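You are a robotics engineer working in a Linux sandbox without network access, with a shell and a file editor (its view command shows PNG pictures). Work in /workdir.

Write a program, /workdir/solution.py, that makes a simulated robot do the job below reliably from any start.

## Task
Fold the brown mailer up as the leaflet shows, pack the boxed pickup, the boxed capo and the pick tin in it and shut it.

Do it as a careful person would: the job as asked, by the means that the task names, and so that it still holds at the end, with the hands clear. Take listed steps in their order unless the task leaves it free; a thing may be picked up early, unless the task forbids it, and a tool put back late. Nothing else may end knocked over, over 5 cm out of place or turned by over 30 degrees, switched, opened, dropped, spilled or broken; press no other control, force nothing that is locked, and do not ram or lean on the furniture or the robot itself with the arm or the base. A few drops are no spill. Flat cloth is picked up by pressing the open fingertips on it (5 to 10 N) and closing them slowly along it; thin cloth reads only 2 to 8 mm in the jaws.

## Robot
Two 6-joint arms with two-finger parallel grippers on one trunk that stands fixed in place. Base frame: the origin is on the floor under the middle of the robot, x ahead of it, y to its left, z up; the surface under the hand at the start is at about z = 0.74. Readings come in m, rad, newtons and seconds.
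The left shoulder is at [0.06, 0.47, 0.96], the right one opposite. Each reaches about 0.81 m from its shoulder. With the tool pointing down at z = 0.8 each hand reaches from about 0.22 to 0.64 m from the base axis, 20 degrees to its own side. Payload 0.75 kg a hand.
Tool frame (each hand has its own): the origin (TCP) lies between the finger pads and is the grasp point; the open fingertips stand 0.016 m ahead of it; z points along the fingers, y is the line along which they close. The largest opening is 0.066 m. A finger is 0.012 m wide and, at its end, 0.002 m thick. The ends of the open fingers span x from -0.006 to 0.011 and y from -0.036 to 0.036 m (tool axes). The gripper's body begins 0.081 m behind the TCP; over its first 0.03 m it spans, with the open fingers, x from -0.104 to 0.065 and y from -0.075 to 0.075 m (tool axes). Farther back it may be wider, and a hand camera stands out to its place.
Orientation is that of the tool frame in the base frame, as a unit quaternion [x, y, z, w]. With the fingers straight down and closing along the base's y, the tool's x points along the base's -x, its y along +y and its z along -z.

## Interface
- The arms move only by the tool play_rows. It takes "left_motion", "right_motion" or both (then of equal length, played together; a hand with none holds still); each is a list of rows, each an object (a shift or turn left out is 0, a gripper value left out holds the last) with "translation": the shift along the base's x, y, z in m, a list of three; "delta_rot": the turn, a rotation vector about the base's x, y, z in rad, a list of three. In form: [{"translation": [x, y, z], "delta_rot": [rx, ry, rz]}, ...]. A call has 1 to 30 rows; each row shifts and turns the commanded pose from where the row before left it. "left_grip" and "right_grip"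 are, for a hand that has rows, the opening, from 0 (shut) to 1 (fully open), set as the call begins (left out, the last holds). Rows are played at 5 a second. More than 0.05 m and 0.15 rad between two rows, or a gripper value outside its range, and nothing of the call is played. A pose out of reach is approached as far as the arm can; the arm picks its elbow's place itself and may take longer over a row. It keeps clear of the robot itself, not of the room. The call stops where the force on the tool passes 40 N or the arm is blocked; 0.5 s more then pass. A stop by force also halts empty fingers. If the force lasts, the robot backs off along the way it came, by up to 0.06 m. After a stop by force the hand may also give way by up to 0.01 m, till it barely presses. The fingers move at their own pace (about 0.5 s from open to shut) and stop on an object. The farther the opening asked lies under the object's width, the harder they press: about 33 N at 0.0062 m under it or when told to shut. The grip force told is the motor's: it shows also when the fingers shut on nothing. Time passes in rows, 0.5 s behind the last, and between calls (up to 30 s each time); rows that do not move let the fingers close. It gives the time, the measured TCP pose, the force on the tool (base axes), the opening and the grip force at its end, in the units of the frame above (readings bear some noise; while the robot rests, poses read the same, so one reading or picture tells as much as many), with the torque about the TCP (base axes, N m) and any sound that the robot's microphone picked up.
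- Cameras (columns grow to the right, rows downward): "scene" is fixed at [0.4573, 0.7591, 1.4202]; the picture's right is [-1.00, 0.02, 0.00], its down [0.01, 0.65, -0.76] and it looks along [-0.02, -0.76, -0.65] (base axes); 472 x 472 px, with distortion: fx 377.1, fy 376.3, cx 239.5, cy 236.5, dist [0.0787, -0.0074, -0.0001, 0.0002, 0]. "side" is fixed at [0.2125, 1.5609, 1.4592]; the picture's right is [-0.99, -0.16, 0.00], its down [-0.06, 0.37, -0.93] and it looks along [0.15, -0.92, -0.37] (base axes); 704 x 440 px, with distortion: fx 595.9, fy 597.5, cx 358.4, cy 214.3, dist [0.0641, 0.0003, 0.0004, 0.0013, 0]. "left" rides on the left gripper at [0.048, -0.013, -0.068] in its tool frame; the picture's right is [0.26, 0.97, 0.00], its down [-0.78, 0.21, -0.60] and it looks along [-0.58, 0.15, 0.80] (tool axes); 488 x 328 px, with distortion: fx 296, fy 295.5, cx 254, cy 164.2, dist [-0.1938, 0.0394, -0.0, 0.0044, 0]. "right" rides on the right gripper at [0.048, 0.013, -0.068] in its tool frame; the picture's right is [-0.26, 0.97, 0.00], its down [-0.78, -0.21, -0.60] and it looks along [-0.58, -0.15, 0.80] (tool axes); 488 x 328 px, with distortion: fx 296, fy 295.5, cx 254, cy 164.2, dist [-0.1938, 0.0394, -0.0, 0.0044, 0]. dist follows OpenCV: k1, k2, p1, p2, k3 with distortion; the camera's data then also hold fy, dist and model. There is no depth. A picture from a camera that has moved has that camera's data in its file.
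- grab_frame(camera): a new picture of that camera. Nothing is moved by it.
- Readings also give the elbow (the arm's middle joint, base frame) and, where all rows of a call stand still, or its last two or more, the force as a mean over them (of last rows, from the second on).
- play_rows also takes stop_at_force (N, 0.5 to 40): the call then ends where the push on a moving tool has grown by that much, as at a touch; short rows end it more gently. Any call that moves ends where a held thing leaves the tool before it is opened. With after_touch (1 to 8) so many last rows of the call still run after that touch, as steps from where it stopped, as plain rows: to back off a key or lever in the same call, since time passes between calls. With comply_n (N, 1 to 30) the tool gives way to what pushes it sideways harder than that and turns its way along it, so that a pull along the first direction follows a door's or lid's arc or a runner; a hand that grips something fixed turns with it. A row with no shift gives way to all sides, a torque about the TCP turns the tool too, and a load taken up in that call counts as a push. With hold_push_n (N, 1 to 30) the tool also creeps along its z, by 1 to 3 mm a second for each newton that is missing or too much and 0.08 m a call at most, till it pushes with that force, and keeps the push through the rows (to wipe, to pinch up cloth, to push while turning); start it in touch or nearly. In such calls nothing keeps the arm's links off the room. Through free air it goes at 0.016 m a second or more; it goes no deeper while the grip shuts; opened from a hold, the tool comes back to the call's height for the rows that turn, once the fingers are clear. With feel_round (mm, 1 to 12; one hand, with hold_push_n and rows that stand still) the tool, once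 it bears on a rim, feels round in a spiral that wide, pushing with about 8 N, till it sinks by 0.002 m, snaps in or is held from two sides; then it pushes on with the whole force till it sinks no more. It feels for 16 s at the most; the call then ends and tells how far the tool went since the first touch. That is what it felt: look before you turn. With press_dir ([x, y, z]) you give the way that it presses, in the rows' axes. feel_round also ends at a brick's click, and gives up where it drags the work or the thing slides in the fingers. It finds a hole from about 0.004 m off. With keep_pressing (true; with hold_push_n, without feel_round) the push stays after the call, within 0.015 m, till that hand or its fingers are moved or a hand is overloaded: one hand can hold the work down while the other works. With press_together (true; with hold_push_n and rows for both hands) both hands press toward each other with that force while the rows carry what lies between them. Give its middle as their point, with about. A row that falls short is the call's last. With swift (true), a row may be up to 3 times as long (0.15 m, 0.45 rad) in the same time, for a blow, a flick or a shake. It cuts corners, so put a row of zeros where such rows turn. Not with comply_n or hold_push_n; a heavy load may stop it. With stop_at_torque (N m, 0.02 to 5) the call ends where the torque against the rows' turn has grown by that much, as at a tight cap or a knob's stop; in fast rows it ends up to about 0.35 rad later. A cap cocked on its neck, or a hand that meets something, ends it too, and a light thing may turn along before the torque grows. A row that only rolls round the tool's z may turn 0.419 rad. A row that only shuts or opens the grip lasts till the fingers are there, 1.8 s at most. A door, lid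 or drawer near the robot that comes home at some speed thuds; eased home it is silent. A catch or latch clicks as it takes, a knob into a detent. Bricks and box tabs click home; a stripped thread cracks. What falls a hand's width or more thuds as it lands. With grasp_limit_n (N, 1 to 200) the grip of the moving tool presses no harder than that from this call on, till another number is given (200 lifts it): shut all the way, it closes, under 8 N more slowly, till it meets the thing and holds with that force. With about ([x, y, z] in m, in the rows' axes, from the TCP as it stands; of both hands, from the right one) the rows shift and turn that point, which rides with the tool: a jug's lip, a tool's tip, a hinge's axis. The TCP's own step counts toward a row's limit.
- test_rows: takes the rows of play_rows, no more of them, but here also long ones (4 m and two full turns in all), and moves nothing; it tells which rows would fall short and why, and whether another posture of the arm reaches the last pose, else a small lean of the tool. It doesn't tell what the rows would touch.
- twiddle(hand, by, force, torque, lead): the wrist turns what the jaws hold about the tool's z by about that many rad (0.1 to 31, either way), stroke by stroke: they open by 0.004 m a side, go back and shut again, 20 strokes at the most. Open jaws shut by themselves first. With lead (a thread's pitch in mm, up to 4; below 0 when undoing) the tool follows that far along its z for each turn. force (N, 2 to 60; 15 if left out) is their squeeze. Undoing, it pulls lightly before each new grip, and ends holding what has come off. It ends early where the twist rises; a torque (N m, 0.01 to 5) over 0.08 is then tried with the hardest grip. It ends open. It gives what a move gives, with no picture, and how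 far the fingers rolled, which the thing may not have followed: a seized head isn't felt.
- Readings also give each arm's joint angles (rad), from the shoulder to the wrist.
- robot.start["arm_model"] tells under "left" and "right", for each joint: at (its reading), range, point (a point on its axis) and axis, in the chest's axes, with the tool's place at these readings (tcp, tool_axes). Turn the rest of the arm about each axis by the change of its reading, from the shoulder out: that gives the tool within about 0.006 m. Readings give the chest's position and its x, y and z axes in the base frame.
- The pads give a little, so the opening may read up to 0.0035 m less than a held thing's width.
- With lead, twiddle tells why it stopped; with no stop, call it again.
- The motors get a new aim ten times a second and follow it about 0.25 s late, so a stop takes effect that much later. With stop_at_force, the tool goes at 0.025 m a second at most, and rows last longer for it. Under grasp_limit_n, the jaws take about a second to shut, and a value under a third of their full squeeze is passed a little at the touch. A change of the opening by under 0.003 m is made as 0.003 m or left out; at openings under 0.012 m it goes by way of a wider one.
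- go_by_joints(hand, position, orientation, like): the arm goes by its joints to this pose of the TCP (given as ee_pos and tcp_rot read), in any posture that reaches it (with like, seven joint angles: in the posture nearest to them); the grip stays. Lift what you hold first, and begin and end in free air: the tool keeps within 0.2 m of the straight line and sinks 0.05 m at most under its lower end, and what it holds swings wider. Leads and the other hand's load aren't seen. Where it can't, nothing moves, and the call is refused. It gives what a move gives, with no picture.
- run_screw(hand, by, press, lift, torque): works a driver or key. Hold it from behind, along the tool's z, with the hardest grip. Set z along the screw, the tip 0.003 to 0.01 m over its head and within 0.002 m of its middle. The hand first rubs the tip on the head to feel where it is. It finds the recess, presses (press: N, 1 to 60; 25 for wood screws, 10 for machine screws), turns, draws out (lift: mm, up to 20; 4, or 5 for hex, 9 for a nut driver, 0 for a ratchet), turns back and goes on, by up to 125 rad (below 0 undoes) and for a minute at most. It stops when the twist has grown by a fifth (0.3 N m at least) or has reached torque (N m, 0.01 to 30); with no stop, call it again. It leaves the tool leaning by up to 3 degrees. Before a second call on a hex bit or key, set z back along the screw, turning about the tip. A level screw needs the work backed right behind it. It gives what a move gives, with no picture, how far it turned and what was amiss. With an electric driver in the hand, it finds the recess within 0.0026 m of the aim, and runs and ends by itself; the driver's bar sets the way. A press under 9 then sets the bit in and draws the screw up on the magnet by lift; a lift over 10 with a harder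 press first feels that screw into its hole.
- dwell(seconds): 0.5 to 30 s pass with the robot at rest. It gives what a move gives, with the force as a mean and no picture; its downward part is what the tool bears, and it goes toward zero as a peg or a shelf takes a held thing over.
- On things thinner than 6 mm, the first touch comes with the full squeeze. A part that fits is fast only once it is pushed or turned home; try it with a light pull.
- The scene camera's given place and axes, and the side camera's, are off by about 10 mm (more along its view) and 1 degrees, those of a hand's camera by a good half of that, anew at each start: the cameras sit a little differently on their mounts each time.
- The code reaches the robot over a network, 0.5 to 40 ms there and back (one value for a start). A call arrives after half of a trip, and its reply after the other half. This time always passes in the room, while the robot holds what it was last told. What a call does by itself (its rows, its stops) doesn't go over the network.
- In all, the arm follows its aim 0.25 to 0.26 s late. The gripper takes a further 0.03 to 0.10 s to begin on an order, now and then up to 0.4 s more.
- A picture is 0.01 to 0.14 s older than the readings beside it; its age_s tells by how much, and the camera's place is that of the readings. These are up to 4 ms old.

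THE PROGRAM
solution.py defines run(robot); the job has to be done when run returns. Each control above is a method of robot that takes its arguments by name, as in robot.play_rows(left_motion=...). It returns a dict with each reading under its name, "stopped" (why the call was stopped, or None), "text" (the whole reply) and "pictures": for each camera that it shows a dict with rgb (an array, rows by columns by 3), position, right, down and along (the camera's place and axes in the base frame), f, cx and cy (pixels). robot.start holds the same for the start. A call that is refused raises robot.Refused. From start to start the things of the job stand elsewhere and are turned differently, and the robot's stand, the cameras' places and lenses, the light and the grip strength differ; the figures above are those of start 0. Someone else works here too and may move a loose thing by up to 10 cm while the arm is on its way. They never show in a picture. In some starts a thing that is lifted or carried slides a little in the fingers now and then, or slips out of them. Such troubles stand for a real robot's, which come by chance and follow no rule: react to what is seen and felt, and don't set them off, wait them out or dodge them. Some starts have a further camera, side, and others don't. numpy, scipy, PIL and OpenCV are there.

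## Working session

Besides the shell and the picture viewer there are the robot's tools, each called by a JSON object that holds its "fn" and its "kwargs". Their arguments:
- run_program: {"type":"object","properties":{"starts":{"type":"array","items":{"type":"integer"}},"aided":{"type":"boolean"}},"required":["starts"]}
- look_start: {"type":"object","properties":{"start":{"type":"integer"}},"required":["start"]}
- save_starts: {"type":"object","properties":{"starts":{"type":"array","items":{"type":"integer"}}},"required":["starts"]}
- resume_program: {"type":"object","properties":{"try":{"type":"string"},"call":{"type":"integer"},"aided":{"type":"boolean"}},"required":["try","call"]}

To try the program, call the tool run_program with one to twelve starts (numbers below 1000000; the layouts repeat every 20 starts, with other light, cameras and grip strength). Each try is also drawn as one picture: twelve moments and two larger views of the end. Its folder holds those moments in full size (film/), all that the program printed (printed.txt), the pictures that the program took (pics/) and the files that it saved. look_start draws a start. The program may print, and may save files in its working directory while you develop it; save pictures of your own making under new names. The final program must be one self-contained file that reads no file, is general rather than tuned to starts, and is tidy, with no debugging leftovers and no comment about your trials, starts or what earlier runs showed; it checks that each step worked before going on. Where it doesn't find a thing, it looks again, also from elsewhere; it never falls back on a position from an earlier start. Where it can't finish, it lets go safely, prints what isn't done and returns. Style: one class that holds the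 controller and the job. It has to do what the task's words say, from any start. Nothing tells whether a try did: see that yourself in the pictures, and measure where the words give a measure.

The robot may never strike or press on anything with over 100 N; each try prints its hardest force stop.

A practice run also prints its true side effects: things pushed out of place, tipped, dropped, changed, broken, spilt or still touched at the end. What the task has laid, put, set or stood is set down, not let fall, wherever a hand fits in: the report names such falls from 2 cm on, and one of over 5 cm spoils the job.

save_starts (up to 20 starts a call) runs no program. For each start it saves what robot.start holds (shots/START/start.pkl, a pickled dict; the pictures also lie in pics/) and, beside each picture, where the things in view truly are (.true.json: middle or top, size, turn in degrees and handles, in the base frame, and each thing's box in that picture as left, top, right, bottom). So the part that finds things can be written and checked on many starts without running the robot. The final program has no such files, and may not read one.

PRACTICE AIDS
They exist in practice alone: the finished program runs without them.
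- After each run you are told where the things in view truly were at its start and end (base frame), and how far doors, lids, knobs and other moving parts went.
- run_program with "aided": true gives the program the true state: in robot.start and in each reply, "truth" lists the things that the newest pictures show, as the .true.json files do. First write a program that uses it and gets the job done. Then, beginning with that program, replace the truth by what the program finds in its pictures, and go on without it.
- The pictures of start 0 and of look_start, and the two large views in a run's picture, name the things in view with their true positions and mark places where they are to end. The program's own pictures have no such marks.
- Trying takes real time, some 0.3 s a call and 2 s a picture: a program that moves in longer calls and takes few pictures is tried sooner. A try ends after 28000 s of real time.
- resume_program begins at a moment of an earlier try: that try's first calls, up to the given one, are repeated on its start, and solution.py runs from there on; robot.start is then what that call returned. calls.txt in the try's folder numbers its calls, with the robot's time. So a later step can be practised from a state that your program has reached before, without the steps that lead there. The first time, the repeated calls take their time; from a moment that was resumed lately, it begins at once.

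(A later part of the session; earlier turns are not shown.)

```bash
cd /workdir && cat src/c_ops.py
```

```text
    # ---- holding and moving the mailer

    def touch_down(self, hand, pose):
        """Lower the hand past a pose until something holds it up; gives the pose where that is."""
        for depth in np.arange(2, 13, 1.5):
            self.move(hand, shift(-depth * UP) @ pose, step=3)
            above = self.tip(hand)[2, 3] - self.goal[hand][2, 3]
            if above > 1.8:
                return shift(above * UP) @ self.goal[hand]
        raise Trouble(f'the {hand} hand touched nothing')

    def hold(self, hand, pose, force):
        """Press on the card with the shut fingertips."""
        self.travel(hand, shift(10 * UP) @ pose, grip=0)
        self.correct(hand)
        self.move(hand, self.touch_down(hand, pose), push=-force * UP, least=3)

    def let_go(self, hand, grip=None, back=50):
        self.pinching.discard(hand)
        self.move(hand, push=(0, 0, 0), grip=grip, least=2)
        self.move(hand, self.goal[hand] @ shift(0, 0, -back), step=15)

    def on_panel(self, panel, grip, folds=None):
        """The pose of a hand that has this grip on a panel, with some folds changed."""
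        return self.box @ panel_poses({**self.folds, **(folds or {})})[panel] @ grip

    def pinch(self, hand, pose, wide=46, back=40):
        self.travel(hand, pose @ shift(0, 0, -back), grip=wide)
        self.correct(hand)
        self.move(hand, pose, step=10)
        self.move(hand, grip=0, least=4)
        self.pinching.add(hand)
        self.peek('pinch', hand)  #DEV

    def turn(self, hand, panel, grip, fold, angle, step=7):
        """Change a fold with a hand that has pinched a panel."""
        angles = np.linspace(self.folds[fold], angle, int(abs(angle - self.folds[fold]) / step) + 2)[1:]
        self.move(hand, *(self.on_panel(panel, grip, {fold: a}) for a in angles), turn=7.5)
        self.folds[fold] = angle

    def slide(self, spot, pose_for):
        """Take the mailer to a spot with the hands that hold it."""
        start = spot_of(self.box)
        count = int(max(abs(spot - start) / (12, 12, 3))) + 1
        boxes = [on_table(*(start + part * (spot - start))) for part in np.arange(1, count + 1) / count]
        self.box = boxes[-1]
        self.move_hands({hand: [place(box) for box in boxes] for hand, place in pose_for.items()})

    def carry(self, hand, spot):
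        grip = inverse(self.box) @ self.goal[hand]
        self.slide(spot, {hand: lambda box: box @ grip})

    def easy_pose(self, hand, point):
        """A pose at a point that leans toward the hand's shoulder as much as its reach needs."""
        x, y, _ = self.shoulder[hand] - point
        bearing = np.degrees(np.arctan2(y, x))
        return hand_pose(point, bearing, np.clip((np.hypot(x, y) - 490) / 5, 0, 48), bearing)

    def drag(self, spot):
        """Move the flat blank with the fingertips of both hands."""
        points = {'left': (-70, 0, CARD), 'right': (205, 0, CARD)}
        for hand, point in points.items():
            self.hold(hand, self.easy_pose(hand, apply(self.box, point)), 5)
            points[hand] = apply(inverse(self.box), self.goal[hand][:3, 3])
        self.slide(spot, {hand: lambda box, hand=hand: self.easy_pose(hand, apply(box, points[hand])) for hand in HANDS})
        for hand in HANDS:
            self.let_go(hand)

    # ---- folding a panel up from the table

    def close_lightly(self, hand, pose, force):
        """Make a small move while the jaws close with a light force, and wait until they are still."""
        before = self.width(hand)
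        self.move(hand, pose, step=2, grip=20, squeeze=force)
        while before - self.width(hand) > 0.6:
            before = self.width(hand)
            self.wait(0.5)

    def catch_edge(self, hand, finger, length, force, spring):
        """Bend a flat panel past its springy range by the friction of one fingertip, which the jaws keep on its edge."""
        tilt = 7
        for attempt in range(5):
            outside = finger(0, length + 5, tilt, OPEN)
            self.travel(hand, shift(9 * UP) @ outside, height=15 if attempt else 90, grip=OPEN)
            self.correct(hand)
            self.box = shift(UP * (self.touch_down(hand, outside) - outside)[2, 3]) @ self.box
            low = finger(0, length - 3, tilt, OPEN)
            for rise in np.arange(-1.5, 4.5, 0.8):
                self.close_lightly(hand, shift(rise * UP) @ low, force)
            width, lift = self.width(hand), 0
            off = self.goal[hand] @ inverse(finger(3, length, tilt, width))
            for angle in np.arange(5.5, spring + 24, 2.5):
                self.close_lightly(hand, shift(lift * UP) @ off @ finger(angle, length, tilt + max(0, angle - 20) / 3, width), force)
                lift = 0.6 * (self.goal[hand] - self.tip(hand))[2, 3] + 0.4 * lift
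                self.line.append(f'{angle:.0f}:{self.now.get(self.watch, 0):.0f}/{self.width(hand):.0f}/{self.reading[hand + "_gripper_force"]:.0f}')  #DEV
                if self.width(hand) < 24:
                    break
            self.move(hand, grip=OPEN, least=2)
            self.move(hand, finger(angle, length + 10, 15, OPEN), finger(10, length + 10, 15, OPEN), step=10)
            self.peek('caught', hand)  #DEV
            if angle > spring + 14:
                return
        raise Trouble('the edge did not come up')

    def finger_at(self, panel, along, camera):
        """A function that puts the outer finger at an angle and a radius from a flat panel's crease."""
        _, point, way, _ = PANELS[panel]
        frame = shift(*np.add(point, along), 0) @ spin(UP, np.degrees(np.arctan2(way[1], way[0])))
        self.watch = panel  #DEV

        def finger(angle, radius, tilt, width=36):
            place = spin(Y, -angle) @ shift(radius, 0, 0) @ spin(Y, angle + tilt)
            return self.box @ frame @ place @ shift(-width / 2, 0, 0) @ hand_pose((0, 0, 0), camera)

        return finger

    def push_over(self, hand, finger, length, top, tilt, lean, seconds):
        """Push a panel up from its raised edge and over to a top angle, so that it comes to rest upright."""
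        self.move(hand, *(finger(angle, length, tilt) @ shift(0, 0, np.interp(angle, (8, 25, 66), (7, 13, 21)))
                          for angle in np.linspace(8, 90 - tilt, 8)), step=2.5)
        self.peek('up', hand)  #DEV
        sweep = [finger(angle, length - 21, np.interp(angle, (90, 125), (tilt, lean))) for angle in np.linspace(95 - tilt, top - 4, 10)]
        self.move(hand, *sweep, step=7)
        self.peek('top', hand)  #DEV
        self.wait(seconds)
        self.move(hand, *sweep[::-1], shift(30 * UP) @ finger(65, length - 5, 24), step=12)
        self.peek('free', hand)  #DEV

    def fold_flat(self, hand, panel, along, length, camera, top, lean, seconds, force=3):
        finger = self.finger_at(panel, along, camera)
        self.catch_edge(hand, finger, length, force, 28 if 'top' in panel else 11)
        tilt = 8 if 'top' in panel else 24
        self.move(hand, finger(5, length + 20, tilt), grip=36, step=8)
        self.move(hand, finger(1.5, length + 5, tilt), step=4)
        self.correct(hand)
        self.push_over(hand, finger, length, top, tilt, lean, seconds)
        self.folds[panel] = 91
        if 'top' in panel:
            self.folds[panel.replace('top', 'inner')] = 12

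    # ---- folding what stands

    def swing(self, hand, panel, grip, top, seconds, folds=None, rest=85):
        """Pinch a panel and fold it to a top angle, so that it comes to rest square."""
        self.pinch(hand, self.on_panel(panel, grip), wide=40)
        self.folds.update(folds or {})
        self.turn(hand, panel, grip, panel, top)
        self.peek('top', hand)  #DEV
        self.wait(seconds)
        self.turn(hand, panel, grip, panel, rest)
        self.let_go(hand, 25)
        self.peek('free', hand)  #DEV

    def raise_outer(self, hand, slant=45):
        side = SIDE[hand]
        grip = grip_at(216 * side, 8, 90 + 90 * side, side) @ spin(Y, -slant)
        top, inner = self.folds[hand + ' top'], self.folds[hand + ' inner']

        def pose(outer, undo):
            return self.on_panel(hand + ' inner', grip, {hand + ' outer': outer, hand + ' top': top - undo * 0.8, hand + ' inner': inner - undo * 0.2})

        self.pinch(hand, pose(0, 0))
        self.move(hand, *(pose(73 * part, 62 * part) for part in np.linspace(0.1, 1, 10)), push=-side * self.box[:3, 0])
        self.peek('raised', hand)  #DEV
        self.wait(5)
        self.move(hand, *(pose(73 - 31 * part, 62 - 37 * part) for part in np.linspace(0.2, 1, 5)), push=(0, 0, 0))
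        self.let_go(hand, 40)
        self.folds[hand + ' outer'] = 38

    def straddle(self, hand, slant, angle, tilt, radius, width):
        """Open jaws over a side wall, of which the outer finger bears on the wall."""
        side = SIDE[hand]
        wall = self.box @ shift(0, 2.2 * slant - 64, 0) @ spin(UP, 90 - 90 * side) @ shift(103.2, 0, CARD / 2) @ spin(Y, -angle)
        touch = 69.2 if angle + tilt < 90 else radius
        return (wall @ shift(touch, 0, -CARD / 2) @ spin(Y, angle + tilt) @ shift(-width / 2, 0, radius - touch)
                @ hand_pose((0, 0, 0), -90 * side) @ spin(Y, -slant))

    def roll(self, hand, slant):
        first = self.folds[hand + ' outer']
        entry = self.straddle(hand, slant, first - 6, 55, 58, OPEN)
        self.travel(hand, entry @ shift(0, 0, -45), grip=OPEN)
        self.correct(hand)
        self.move(hand, entry, step=8)
        self.peek('straddle', hand)  #DEV
        self.move(hand, *(self.straddle(hand, slant, angle, np.interp(angle, (55, 90), (55, 42)), 55, OPEN)
                          for angle in np.linspace(first, 90, 10)), step=6, push=-2 * SIDE[hand] * self.box[:3, 0])
        self.peek('upright', hand)  #DEV
        for tilt, radius, width in ((22, 55, OPEN), (10, 55, 56), (3, 48, 48), (3, 38, 42), (3, 33, 32), (0, 31, 22)):
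            self.move(hand, self.straddle(hand, slant, 90, tilt, radius, width), grip=width, step=4, turn=4)
        self.peek('rolled', hand)  #DEV
        self.latch(hand, self.straddle(hand, slant, 90, 0, 30, 14))
        self.folds.update({hand + ' outer': 90, hand + ' top': 90, hand + ' inner': 90})

    def latch(self, hand, pose):
        """Squeeze the inner wall home in pulses, for its tabs drag on the floor; then wipe it down until they click."""
        self.clicks = 0
        rocked = spin(self.box[:3, 1], 7 * SIDE[hand], pose[:3, 3]) @ pose
        for _ in range(10):
            self.move(hand, pose, grip=0, least=3, push=(0, 0, 0))
            self.peek('shut', hand)  #DEV
            if self.width(hand) < 9.5:
                break
            if self.width(hand) > 14:
                self.move(hand, rocked, turn=3)
                self.peek('rock', hand)  #DEV
            self.move(hand, grip=0, squeeze=5, least=3)
            self.move(hand, pose, turn=3)
            self.peek('light', hand)  #DEV
        else:
            raise Trouble('the inner wall did not come home')
        self.move(hand, grip=0, squeeze=5, least=4)
        height = self.tip(hand)[2, 3]
        for force in np.arange(4, 18, 1.5):
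            self.move(hand, push=-force * UP, least=2)
            self.peek(f'f{force}', hand)  #DEV
            if height - self.tip(hand)[2, 3] > (5 if self.clicks else 12):
                break
        self.move(hand, push=(0, 0, 0), least=2)
        self.move(hand, grip=0, least=2)
        self.pinching.add(hand)
        self.peek('latched', hand)  #DEV

    def hold_wall(self, hand):
        self.pinch(hand, self.straddle(hand, 33, 90, 0, 42, 10), wide=44, back=55)

    def hold_front(self, hand, x, slant):
        bearing = 90 - 90 * SIDE[hand]
        self.pinch(hand, self.box @ hand_pose((x * SIDE[hand], -60, 50), bearing, slant, bearing), wide=30, back=32)

    # ---- packing

    def goods_grip(self, item):
        """Of the two slanted grips on a thing that lies at a pose, the one that the arm reaches better."""
        grips = [item @ hand_pose((0, 0, 7), camera, PACK_SLANT, camera + 180) for camera in (0, 180)]
        return max(grips, key=lambda grip: self.slack('right', np.array([grip, shift(90 * UP) @ grip])))

    def pick(self, item):
        grip = self.goods_grip(item)
        self.travel('right', shift(35 * UP) @ grip, grip=OPEN)
        self.correct('right')
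        self.move('right', grip, step=8)
        self.move('right', grip=0, squeeze=14, least=6)
        self.pinching.add('right')
        self.peek('picked', 'right')  #DEV

    def place(self, x):
        pose = self.box @ shift(x, 1, CARD + 7) @ spin(Y, -x / 7) @ hand_pose((0, 0, 0), 90, PACK_SLANT, -90)
        self.travel('right', shift(85 * UP) @ pose, height=115)
        self.correct('right')
        self.peek('over', 'right')  #DEV
        self.move('right', shift(6 * UP) @ pose, step=10)
        self.move('right', self.touch_down('right', shift(4 * self.box[:3, 1]) @ pose))
        self.pinching.discard('right')
        self.move('right', grip=self.width('right') + 8, least=2)
        self.peek('placed', 'right')  #DEV
        self.move('right', shift(85 * UP) @ self.goal['right'], step=12)

    # ---- shutting

    def wing_pusher(self, hand, angle, slant=28):
        """Open jaws beside the standing lid, of which the front finger bears on a wing."""
        side = SIDE[hand]
        point = apply(panel_poses({**self.folds, hand + ' wing': angle})[hand + ' wing'], (140 * side, 192, -1))
        return self.box @ hand_pose(point + (0, OPEN / 2, 0), 90 - 90 * side, 90 - slant, 90 - 90 * side)

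    def fold_wing(self, hand):
        """Push a wing round with one finger, then squeeze it toward the lid, so that it comes to rest just past square."""
        sweep = [self.wing_pusher(hand, angle) for angle in np.linspace(-25, 120, 14)]
        self.travel(hand, sweep[0], height=170, grip=OPEN)
        self.correct(hand)
        self.move(hand, *sweep[1:], step=6)
        self.peek('swept', hand)  #DEV
        for width, deeper in ((44, 7), (26, 12), (14, 15)):
            self.move(hand, shift(-deeper * SIDE[hand] * self.box[:3, 0]) @ sweep[-1], grip=width, step=3)
        self.peek('top', hand)  #DEV
        self.wait(8)
        self.move(hand, *sweep[:7:-1], sweep[8] @ shift(0, 0, -45), grip=OPEN, step=8)
        self.folds[hand + ' wing'] = 95
        self.peek('free', hand)  #DEV

    def over_lid(self, point, tilt, finger, width):
        """Jaws across the lid's front crease, with the front (-1) or the rear (1) fingertip at a point."""
        return (self.box @ shift(point) @ spin(X, tilt) @ shift(0, -finger * width / 2, 0)
                @ hand_pose((0, 0, 0), 180, SHUT_SLANT, 180))

    def lid_points(self, lid, tuck):
        poses = panel_poses({**self.folds, 'lid': lid, 'tuck': tuck})
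        return apply(poses['tuck'], (-15, 289, 0)), apply(poses['lid'], (-15, 211, 0))

    def shut(self, hand):
        """Bow the lid by its tuck flap, squeeze the flap in behind the front wall, and press the lid home."""
        rest = self.folds['tuck']
        self.travel(hand, self.over_lid(self.lid_points(0, rest - 20)[0], 0, -1, 62), height=250, grip=62)
        self.correct(hand)
        for lid, tuck, width in ((0, rest, 62), (5, 82, 62), (10, 99, 56), (18, 103, 46), (30, 108, 46), (42, 111, 46), (55, 112, 46), (68, 112, 46)):
            tilt = max(0, lid + tuck / 2 - 90)
            self.move(hand, self.over_lid(self.lid_points(lid, tuck)[0], tilt, -1, width), grip=width, step=4, turn=4)
            self.folds.update(lid=lid, tuck=tuck)
            self.peek(f'{lid},{tuck},{width:.0f}', hand)  #DEV
        for lid, tilt in ((70, 12), (80, 8), (91, 5)):
            self.move(hand, self.over_lid(self.lid_points(lid, 90)[1], tilt, 1, OPEN), grip=OPEN, step=4, turn=4)
            self.peek(f'{lid}', hand)  #DEV
        self.folds.update(lid=90, tuck=90)
        self.move(hand, push=-8 * UP, least=4)
        self.peek('pressed', hand)  #DEV
        self.wait(15)
        self.let_go(hand)
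        self.peek('free', hand, 'side')  #DEV
```

```bash
cd /workdir && cat d2/j1.py d2/devsub.py d2/dry.py d2/vl.py tmp/v1.py tmp/v9.py
```

```text
def drag(d):
    d.drag(np.array([295,190,-95]));d.park('left');d.locate()
def ears(d):
    d.hold('right',d.box@hand_pose((75,92,CARD),0,30,0),13);d.locate()
    d.fold_flat('left','left back ear',(0,92),58.5,90,152,24,15);d.let_go('right');d.park('right')
    d.hold('left',d.box@hand_pose((-45,92,CARD),270,18,240),13);d.locate()
    d.fold_flat('right','right back ear',(0,92),58.5,-90,156,33,15);d.park('right');d.let_go('left');d.park('left')
def rhook(d):
    d.hold('right',d.box@hand_pose((60,0,CARD),0,30,0),13);d.locate()
    d.fold_flat('left','left top',(0,0),72.1,90,170,20,5,2);d.let_go('right');d.park('right')
def lhook(d):
    d.hold('left',d.box@hand_pose((-40,0,CARD),270,20,150),13);d.locate()
    d.fold_flat('right','right top',(0,0),72.1,-90,170,25,5,2);d.park('right');d.let_go('left')
def carry(d):
    d.locate();g=grip_at(-132,96,-8,-1);d.pinch('left',d.on_panel('left back ear',g));d.turn('left','left back ear',g,'back',27);d.peek('lifted','side')
    for s in ((345,160,-55),(366,148,-7)):d.carry('left',np.array(s))
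    d.turn('left','left back ear',g,'back',0);d.locate('down','scene','side')
def front(d):
    f=d.finger_at('front',(40,0),-90);d.travel('right',f(5,95,42),grip=36);d.correct('right');d.move('right',f(2,85,42),f(2.5,59,42),step=5)
    d.let_go('left',30)
    d.hold('left',d.box@hand_pose((40,30,CARD),180,40,100),9);d.locate('held','side','right')
    d.push_over('right',f,69.1,160,42,42,15);d.folds.update({'front':80,'left front ear':-12,'right front ear':-12});d.locate('front','scene','side')
    if not d.folds['front']>60:raise Trouble('front')
LBE='left back ear'
def fears(d):
    d.park('right');d.let_go('left');d.locate();g=grip_at(-132,96,-52,1)
    d.pinch('left',d.on_panel(LBE,g));d.turn('left',LBE,g,'back',75);d.peek('up','side');d.wait(3);d.turn('left',LBE,g,'back',42)
    d.carry('left',np.array([325,190,-76]));d.locate()
    d.swing('right','right front ear',grip_at(139,-106,80,1),152,8,{'front':84});d.park('right');d.locate()
    if not d.folds['right front ear']>60:raise Trouble('front')
    d.carry('left',np.array([398,158,-52]));d.let_go('left',30);d.locate('fears','scene','side')
EAR=grip_at(-134,96,-65,1)
def back(d):
    d.pinch('left',d.on_panel(LBE,EAR));d.turn('left',LBE,EAR,'back',97);d.folds['back']=90
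    d.move('left',push=-8*UP,least=3);d.locate('back','scene','side')
def router(d):d.raise_outer('right');d.locate()
def rroll(d):
    d.roll('right',35);d.locate()
def lear(d):
    d.let_go('left',30,80);d.park('left');d.locate();d.carry('right',np.array([405,152,-72]));d.locate('L','scene','side')
    d.swing('left','left front ear',grip_at(-139,-106,98,1),152,8,{'front':86});d.locate()
def louter(d):d.carry('right',np.array([400,150,-101]));d.locate();d.raise_outer('left',35);d.locate()
def lroll(d):
    d.roll('left',27);d.locate()
    for h in HANDS:d.let_go(h,30,70);d.park(h)
    d.locate('box','scene','side')
def item(d,n):
    t=d.truth[n];return shift(0,0,9)@on_table(t['centre'][0]*1000,t['centre'][1]*1000,t['yaw'])
def goods(d):
    d.hold_wall('right');d.carry('right',np.array([358,92,-12]));d.let_go('right',30,70);d.locate()
    for n,x in(('boxed pickup',3),('boxed capo',53.5),('pick tin',-50.5)):
        d.pick(item(d,n));d.place(x);d.locate('in','right','scene');print(n,spot_of(inverse(d.box)@item(d,n)).round(),d.truth[n]['centre'][2],d.truth[n]['tilt'])
def tuck(d):
    d.hold_wall('right');d.carry('right',np.array([352,140,-85]));d.let_go('right',30,60);d.locate();d.hold_front('right',25,28);d.move('right',push=-5*UP,least=2);d.locate()
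    d.swing('left','tuck',grip_at(-68,288,-20,1),112,5,rest=58);d.locate('tuck','scene','side')
def lwing(d):
    d.fold_wing('left');d.let_go('right',30,32);d.park('right');d.locate('lw','scene','side')
def rwing(d):
    d.hold_front('left',-5,18);d.move('left',push=-5*UP,least=2);d.locate();d.fold_wing('right');d.park('right');d.let_go('left',30,30);d.locate('rw','scene','side')
def shut(d):
    d.shut('left');d.park('left');d.locate('end','scene','side')
STAGES=[drag,ears,rhook,lhook,carry,front,fears,back,router,rroll,lear,louter,lroll,goods,tuck,lwing,rwing,shut];RESUME=("061_start33","rwing")


import pickle, sys, traceback
np.set_printoptions(precision=1, suppress=True, linewidth=200)
DQ = {33: {'left': [-.5, .3, -.4, 2.1, .5, -.7], 'right': [.3, 0, -.1, -1.4, 1.4, .6]}}
SHORT = {'front wall': 'front', 'back wall': 'back', 'lid': 'lid', 'tuck flap': 'tuck'}
for _s in HANDS:
    SHORT.update({f'{_s} {a}': f'{_s} {b}' for a, b in (('front ear', 'front ear'), ('back ear', 'back ear'), ('lid wing', 'wing'),
                  ('outer wall', 'outer'), ('wall top', 'top'), ('inner wall', 'inner'))})
def brief(n): return ''.join(w[0] for w in n.split()).upper() if ' ' in n else n[0].upper()
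class Dev(MailerPacker):
    def begin(s):
        s.log = []; s.n = 0; s.truth = {}; s.now = {}; s.line = []; s.take(s.robot.start)
    def take(s, r):
        for t in r.get('truth') or []:
            s.truth[t['name']] = t
            if 'now' in t and t['name'][13:] in SHORT: s.now[SHORT[t['name'][13:]]] = t['now']
    def call(s, control, **k):
        r = super().call(control, **k); s.n += 1; s.take(r)
        e = {a: b for a, b in r.items() if a not in ('pictures', 'text')}
        e.update(control=control, goal=dict(s.goal), box=s.box, folds=dict(s.folds), n=s.n, offset=dict(s.offset), where=[f.name for f in traceback.extract_stack()[:-1] if 'solution' in f.filename][1:])
        if control == 'grab_frame': e['pic'] = (k['camera'], r['pictures'][k['camera']])
        for w in ('click', 'thud', 'crack'):
            if w in r.get('text', ''): print('SOUND', s.n, [l for l in r['text'].split('\n') if w in l][0][-90:])
        s.log.append(e); return r
    def true_box(s):
        m = s.truth['brown mailer']; return on_table(m['centre'][0] * 1000, m['centre'][1] * 1000, m['yaw'])
    def trace(s, hand):
        p = apply(inverse(s.box), s.tip(hand)[:3, 3]); s.line.append(f'{p[2]:.1f}/{s.width(hand):.0f}')
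    def peek(s, tag, *cams):
        if s.line: print('   ', ' '.join(s.line[i] for i in range(len(s.line)) if i % 3 == 0 or i == len(s.line) - 1)); s.line = []
        old = getattr(s, 'old', {})
        for c in cams:
            s.call('grab_frame', camera=c); s.log[-1]['tag'] = tag
        m = s.truth['brown mailer']; d = spot_of(inverse(s.box) @ s.true_box())
        t = ' '.join(f'{brief(k)}={v:.0f}' for k, v in s.now.items() if abs(v - old.get(k, 0)) > 1.5)
        s.old = dict(s.now)
        h = ''.join(f" w{s.width(c):.1f} e{(s.box[:3,:3].T @ (s.tip(c) - s.goal[c])[:3, 3]).round()}" for c in cams if c in HANDS)
        print(f"{s.n} {tag}: box{d.round()}{' tilt%d' % m['tilt'] if m['tilt'] else ''} {t}{h}")
    def locate(s, tag='at', *cams):
        s.peek(tag, *(cams or ['scene'])); s.box = s.true_box(); s.folds.update(s.now)
    def check(s, name):
        s.wait(.5)
        pickle.dump({k: v for k, v in s.__dict__.items() if k not in ('robot', 'log')}, open(f'ck_{name}.pkl', 'wb'))
        print('CHECK', name, s.n, f"t={s.reading['clock']:.0f}", spot_of(s.box).round(), ' '.join(f'{brief(k)}={v:.0f}' for k, v in s.now.items() if abs(v) > 1.5))
def start_dev(cls, robot):
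    d = cls.__new__(cls); d.pinching = set(); d.clicks = 0; todo = STAGES
    if RESUME:
        d.__dict__.update(pickle.load(open(f'/workdir/runs/{RESUME[0]}/ck_{RESUME[1]}.pkl', 'rb'))); d.robot = robot; d.log = []
        todo = STAGES[[f.__name__ for f in STAGES].index(RESUME[1]) + 1:]
    else:
        d.__init__(robot); d.begin(); d.offset = {h: np.radians(v) for h, v in DQ[33].items()}; d.box = d.true_box()
        for h in HANDS: d.go_home(h)
    names = [f.__name__ for f in todo]
    return d, todo[:names.index(UNTIL) + 1] if UNTIL in names else todo
def run(robot):
    d, todo = start_dev(Dev, robot)
    try:
        for f in todo:
            f(d); d.check(f.__name__)
    except Trouble as e:
        print('TROUBLE', d.n, e, [f.name for f in traceback.extract_tb(e.__traceback__)][1:]); d.peek('end', 'scene', 'side', 'left', 'right')
    finally:
        pickle.dump(d.log, open('log.pkl', 'wb'))
RESUME = UNTIL = None
"""dry run of solution.py's STAGES: reach slack, hand-hand and hand-card clearance"""
import sys,pickle,json,glob,numpy as np,runpy,traceback,cv2,collections
from scipy.spatial import cKDTree
G=runpy.run_path('/workdir/solution.py');globals().update({k:v for k,v in G.items() if k!='__name__'})
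MailerPacker.move_hands.__globals__['BEYOND_REACH']=-99
def grid6(a,b,c,d,e,f,s=9):
    return np.stack(np.meshgrid(*[np.linspace(p,q,max(2,int(abs(q-p)/s)+1)) for p,q in((a,b),(c,d),(e,f))]),-1).reshape(-1,3)
_C={}
def parts(w):
    w=round(w/2)*2
    if w not in _C:
        P={}
        for g,n in((1,'f+'),(-1,'f-')):
            P[n]=np.vstack([grid6(-3.5-26.5*min(1,d/64),8.5+18.5*min(1,d/64),g*w/2,g*(w/2+2+min(d,64)*.3),16-d,16-d) for d in np.arange(0,91,6)])
        P['rail']=grid6(-25,25,-76,76,-75,-102);P['cam']=grid6(38,62,-34,34,-68,-92);P['house']=grid6(-115,-25,-30,30,-90,-137);P['wrist']=grid6(-30,30,-35,35,-102,-230,14)
        _C[w]=(np.vstack(list(P.values()))-[2.5,0,16],np.array([k for k,v in P.items() for _ in v]))
    return _C[w]
def edges(o):
    o=cv2.convexHull(np.array(o,np.float32))[:,0].astype(float);d=np.roll(o,-1,0)-o;n=unit(np.c_[d[:,1],-d[:,0]]);return n,(n*o).sum(1)
ED={k:edges(v[3]) for k,v in PANELS.items()}
def clear(folds,pose,w,lim=10,skip=()):
    """pose in box frame"""
    P,N=parts(w);P=apply(pose,P);out={}
    for n,T in panel_poses(folds).items():
        if n is None or n in skip or (abs(T-np.eye(4)).max()<.02):continue
        Q=apply(inverse(T),P);d=np.hypot(np.maximum(0,(Q[:,:2]@ED[n][0].T-ED[n][1]).max(1)),np.maximum(0,abs(Q[:,2]-1.5)-1.5));i=d.argmin()
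        if d[i]<lim:out[N[i]+':'+brief(n)]=round(d[i])
    m=np.char.str_len(N)>2;i=P[m,2].argmin()
    if P[m][i,2]<lim:out[N[m][i]+':table']=round(P[m][i,2])
    return out
def apart(a,wa,b,wb):
    (P,N),(Q,M)=parts(wa),parts(wb);d,i=cKDTree(apply(a,P)).query(apply(b,Q));j=d.argmin();return round(d[j]),str(N[i[j]]),str(M[j])
class Dry(Dev):
    rec=[];w={'left':66,'right':66};quiet=True
    def call(s,control,**k):
        s.n+=1;return {'stopped':None}
    def go_home(s,h):s.goal[h]=s.sent[h]=hand_pose((330,-300*SIDE[h],950),180);s.push[h]=np.zeros(3)
    def tip(s,h):return s.goal[h]
    def width(s,h):return s.w[h]
    def touch_down(s,h,pose):s.move(h,pose);return pose
    def move_hands(s,ways,**k):
        if k.get('grip') is not None:
            for h in ways:s.w[h]=58 if (k.get('squeeze') or 200)<5 and k['grip']>10 else 42 if k.get('squeeze')==14 else k['grip']
        super().move_hands(ways,**k)
    def order(s,h,pose,push):
        s.goal[h],s.push[h]=pose,push;st=[f for f in traceback.extract_stack() if 'solution' in f.filename]
        s.rec.append(dict(tag=f'{st[0].name}:{st[0].lineno-L0} {st[1].name}'+('~' if any(f.name=='travel' for f in st) else ''),h=h,goal=dict(s.goal),w=dict(s.w),box=s.box,folds=dict(s.folds)));return pose
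    def turn(s,hand,panel,grip,fold,angle,step=7):
        for a in np.linspace(s.folds[fold],angle,int(abs(angle-s.folds[fold])/step)+2)[1:]:
            s.folds[fold]=a;s.move(hand,s.on_panel(panel,grip))
    def latch(s,h,p):s.move(h,p,shift(-8*UP)@p,grip=9)
    def peek(s,*a):pass
    def trace(s,*a):pass
    def locate(s,*a):pass
    def check(s,*a):pass
L0=[i for i,l in enumerate(open('/workdir/solution.py')) if l.startswith('RESUME = UNTIL')][0]+1
def fresh(n=13):
    class R:start=pickle.load(open(f'/workdir/shots/{n}/start.pkl','rb'))
    R.start['truth']=[t for f in glob.glob(f'/workdir/shots/{n}/pics/*.true.json') for t in json.load(open(f))['things']]
    return start_dev(Dry,R)
def report(d,rec,every=2,only=None):
    S=collections.OrderedDict()
    for r in rec:S.setdefault((r['tag'],r['h']),[]).append(r)
    for (tag,h),R in S.items():
        if only and not any(o in tag for o in only):continue
        sl=d.slack(h,np.array([r['goal'][h] for r in R])[:,None]).min();ap=(99,);cl={}
        for r in R[::every]+R[-1:]:
            a,b=r['goal']['left'],r['goal']['right']
            if np.linalg.norm((a-b)[:3,3])<380:ap=min(ap,apart(a,r['w']['left'],b,r['w']['right']))
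            if not tag.endswith(('carry','drag')):
              for k,v in clear(r['folds'],inverse(r['box'])@r['goal'][h],r['w'][h]).items():cl[k]=min(v,cl.get(k,99))
        if sl<0 and '-v' in sys.argv:
            p=min((r['goal'][h] for r in R),key=lambda p:d.slack(h,p[None]));c=apply(p,GRIPPER_CORNERS);print('   ',(inverse(R[0]['box'])@p)[:3,3].round(),np.array2string(d.joints(h,p),precision=2),'plat',round(np.maximum(c[:,0]-180,c[:,2]-833).min()))
        if sl<.04 or ap[0]<35 or cl:print(tag,h[0],f'slack {sl:.2f}' if sl<.04 else '',ap if ap[0]<35 else '',' '.join(f'{k}={v}' for k,v in cl.items()))
if __name__=='__main__':
    d,todo=fresh()
    try:
        for f in todo:f(d)
    except Trouble as e:print('TROUBLE',e,[(f.name,f.lineno-L0) for f in traceback.extract_tb(e.__traceback__)][1:3])
    report(d,d.rec,only=sys.argv[1:]);print('calls',d.n)
import sys,pickle,glob,numpy as np,time
G={};exec(''.join(open('/workdir/src/'+f).read() for f in('a_head.py','a2_sight.py','b_arm.py','b2_see.py')),G);globals().update(G)
np.set_printoptions(precision=1,suppress=True,linewidth=200)
SHORT = {'front wall': 'front', 'back wall': 'back', 'lid': 'lid', 'tuck flap': 'tuck'}
for _s in HANDS:
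    SHORT.update({f'{_s} {a}': f'{_s} {b}' for a, b in (('front ear', 'front ear'), ('back ear', 'back ear'), ('lid wing', 'wing'),('outer wall', 'outer'), ('wall top', 'top'), ('inner wall', 'inner'))})
def brief(n): return ''.join(w[0] for w in n.split()).upper() if ' ' in n else n[0].upper()
def packer(n=13):
    class R:start=pickle.load(open(f'/workdir/shots/{n}/start.pkl','rb'))
    return MailerPacker(R)
def mount_of(L,P):
    A={h:[] for h in HANDS}
    for l in L:
        if 'left_ee_pos' in l:P.reading=l
        if 'pic' in l and l['pic'][0] in HANDS:h,p=l['pic'];A[h].append(inverse(P.read_pose(h))@camera_of(p))
    return {h:pose_of(Rotation.from_matrix(np.array(A[h])[:,:3,:3]).mean().as_matrix(),np.median(A[h],0)[:3,3]) if A[h] else P.mount[h] for h in HANDS}
def views(P,run):
    L=pickle.load(open(sorted(glob.glob(f'/workdir/runs/{run}*'))[0]+'/log.pkl','rb'));V=[];f={};spot=None
    P.mount=mount_of(L,P)
    for i,l in enumerate(L):
        if 'left_ee_pos' in l:P.reading=l
        f.update(l.get('folds',{}) if not f else {})
        for t in l.get('truth') or []:
            if t['name'][13:] in SHORT and 'now' in t:f[SHORT[t['name'][13:]]]=t['now']
            if t['name']=='brown mailer':spot=np.array([t['centre'][0]*1000,t['centre'][1]*1000,t['yaw']])
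        if 'pic' in l and l['pic'][0] in HANDS:
            h,p=l['pic'];P.call=lambda *a,**k:{'pictures':{h:p}};v=P.snap(h);v.update(n=l.get('n',i),tag=l.get('tag',''),spot=spot,folds=dict(f));V.append(v)
    return V
def draw(P,v,st,txt='',k=1):
    im=cv2.resize(np.ascontiguousarray(v['rgb'][...,::-1]),None,fx=k,fy=k,interpolation=cv2.INTER_CUBIC)
    im[cv2.resize(np.isnan(v['warmth']).astype(np.uint8),None,fx=k,fy=k)>0,0]=90
    pa,pt,no,gap,seen=P.match(v,st,3);px=project(v,placed(P.seen_panels(v,st),pa,pt))
    for u,g,s in zip(px,gap,seen):cv2.circle(im,tuple((((u+.5)*k-.5)*16).astype(int).tolist()),16,(0,255,0) if abs(g)<2.2 else (0,0,255) if s else (255,200,0),-1,cv2.LINE_AA,4)
    im=np.ascontiguousarray(im[::-1,::-1]);cv2.putText(im,txt,(4,im.shape[0]-6),0,.5,(0,255,255),1);return im
def sheet(ims,n=4):
    while len(ims)%n:ims.append(ims[0]*0)
    cv2.imwrite('/workdir/tmp/a.png',np.vstack([np.hstack(ims[i:i+n]) for i in range(0,len(ims),n)]))
import sys;sys.path.insert(0,'/workdir/d2')
from vl import *
for run in('004_start13','004_start33'):
    P=packer();V=views(P,run);P.box=on_table(*V[0]['spot']);t=time.time()
    S={'spot':(10,10,3),'left':ARM_ERRORS,'right':ARM_ERRORS}
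    st,dt=P.fit(V,P.belief(),S,reaches=(30,30,20,12,8,5,4,3))
    print(len(V),time.time()-t,st['spot']-V[0]['spot'],dt['spot'])
    k=np.r_[[57.3]*6,1,1,1,[57.3]*3]
    for h in HANDS:print(h,st[h]*k,dt[h]*k)
    A=[P.agreement(v,st)[1] for v in V];print([f'{len(a)}:{a.mean():.2f}' for a in A if len(a)])
    print('shake',np.std([st[id(v)]/CAMERA_SHAKE for v in V],0))
pickle.dump({h:st[h] for h in HANDS},open('tmp/cal33.pkl','wb'))
sheet([draw(P,v,st) for v in V[::len(V)//8][:8]])
import sys;sys.path.insert(0,'/workdir/d2')
from vl import *
P=packer();P.errors=pickle.load(open('tmp/cal33.pkl','rb'));rng=np.random.default_rng(0);ims=[]
for run in('042','045','046','049','050','057','058','059','061'):
  for v in views(P,run):
    if v['tag'] not in('free','in','straddle','over','held','raised'):continue
    P.folds.update(v['folds']);P.box=on_table(*(v['spot']+rng.normal(0,(5,5,2))));tf=dict(P.folds)
    S={'spot':(8,8,3),**{p:6 for p,a in P.folds.items() if abs(a)>2}}
    for p in list(S)[1:]:P.folds[p]+=rng.normal(0,4)
    st,dt=P.fit([v],P.belief(),S);pa,ok=P.agreement(v,st)
    if len(ok)<25:continue
    print(run,v['n'],v['hand'][0],v['tag'],len(ok),'%.2f'%ok.mean(),st['spot']-v['spot'],dt['spot'],' '.join(f'{brief(p)}{st[p][0]-tf[p]:+.0f}' for p in list(S)[1:] if dt[p][0]<2.5))
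    ims.append(draw(P,v,st,f"{run} {v['n']}"))
sheet(ims[::max(1,len(ims)//12)][:12])
```

```bash
cd /workdir && ls shots | tr '\n' ' ' && ls shots/3/pics && cat d2/opt.py | head -30 && python3 - <<'E'
import cv2,numpy as np,glob
ims=[]
for n in range(20):
    f=glob.glob(f'shots/{n}/pics/*right.png')
    if not f: continue
    im=cv2.imread(f[0]);im=cv2.resize(im,(320,215))[::-1,::-1].copy();cv2.putText(im,str(n),(4,208),0,.6,(0,255,255),2);ims.append(im)
while len(ims)%5:ims.append(ims[0]*0)
cv2.imwrite('tmp/a.png',np.vstack([np.hstack(ims[i:i+5]) for i in range(0,len(ims),5)]))
E
```

```text
0 1 10 11 12 13 14 15 16 17 18 19 2 3 4 5 6 7 8 9 000_left.json
000_left.png
000_left.true.json
000_right.json
000_right.png
000_right.true.json
000_scene.json
000_scene.png
000_scene.true.json
000_side.json
000_side.png
000_side.true.json
import sys;sys.path.insert(0,'/workdir/d2')
from dry import *
import itertools
BOARD=[(427,-228,-81),(342,-239,-84),(549,-134,132),(327,-102,-75),(396,-128,154),(401,-183,-132),(385,-267,-73),(387,-156,-51),(389,-200,65),(370,-270,-90),(400,-150,-80),(373,-173,-25),(327,-234,-164),(432,-286,-87),(345,-277,113),(362,-189,-60),(431,-162,14),(379,-253,92),(328,-129,80),(382,-201,-110)]
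LEAF=np.array([(.75,.37,.72,-.06),(.65,.34,.69,-.1),(.35,.65,.655,.22),(.70,.56,.66,.11),(.75,.53,.79,.1),(.65,.65,.66,.17),(.64,.46,.66,.08),(.64,.35,.58,-.06),(.76,.4,.79,-.06),(.61,.4,.66,-.03),(.69,.53,.75,.04),(.69,.4,.60,-.02),(.68,.45,.58,-.08),(.655,.33,.72,-.1),(.67,.41,.655,-.03),(.565,.65,.69,-.02),(.70,.49,.71,.07),(.70,.28,.67,-.15),(.68,.62,.72,.2),(.57,.52,.655,.08)])*1000
for n in range(20):
    for f in glob.glob(f'/workdir/shots/{n}/pics/*.true.json'):
        for t in json.load(open(f))['things']:
            if t['name']=='red goods board':BOARD[n]=(t['centre'][0]*1000,t['centre'][1]*1000,t['yaw'])
def spots(xs=(240,420,10),ys=(40,360,15),ws=(-150,-19,10)):
    return np.stack(np.meshgrid(np.arange(*xs),np.arange(*ys),np.arange(*ws),indexing='ij'),-1).reshape(-1,3).astype(float)
def outline(folds):
    T=panel_poses(folds);P=[]
    for n,v in PANELS.items():
        o=np.array(v[3],float);o=np.vstack([o,(o+np.roll(o,1,0))/2]);P.append(apply(T[n],np.c_[o,np.full(len(o),1.5)]))
    return np.vstack(P)
def room(S,*folds):
    """layouts x spots: clearance in mm"""
    P=np.vstack([outline(f) for f in folds]);_,i=np.unique((P/12).round(),axis=0,return_index=True);P=P[i]
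    W=apply(on_table(*S.T),P)[...,:2];z=P[:,2];out=[]
    plat=(W[:,z>22,0]-180).min(1) if (z>22).any() else np.full(len(S),99.)
    for b,l in zip(BOARD,LEAF):
        c,s=cos_sin(b[2]);Q=W[:,z<40]-b[:2];d=np.maximum(abs(Q@[c,s])-65,abs(Q@[-s,c])-110).min(1)
        a,e=l[:2],l[2:];t=unit(e-a);n=np.array([t[1],-t[0]]);Q=W-a
        lf=np.maximum(Q@n+z*.6,np.maximum(-Q@t,Q@t-np.linalg.norm(e-a))).min(1)
        out.append(np.minimum(np.minimum(d,lf),plat+10))
    return np.array(out)
def reach(d,h,S,poses):
    poses=np.array(poses).reshape(-1,4,4);B=on_table(*S.T)
    return np.concatenate([d.slack(h,B[i:i+2000,None]@poses[None]) for i in range(0,len(S),2000)])
```

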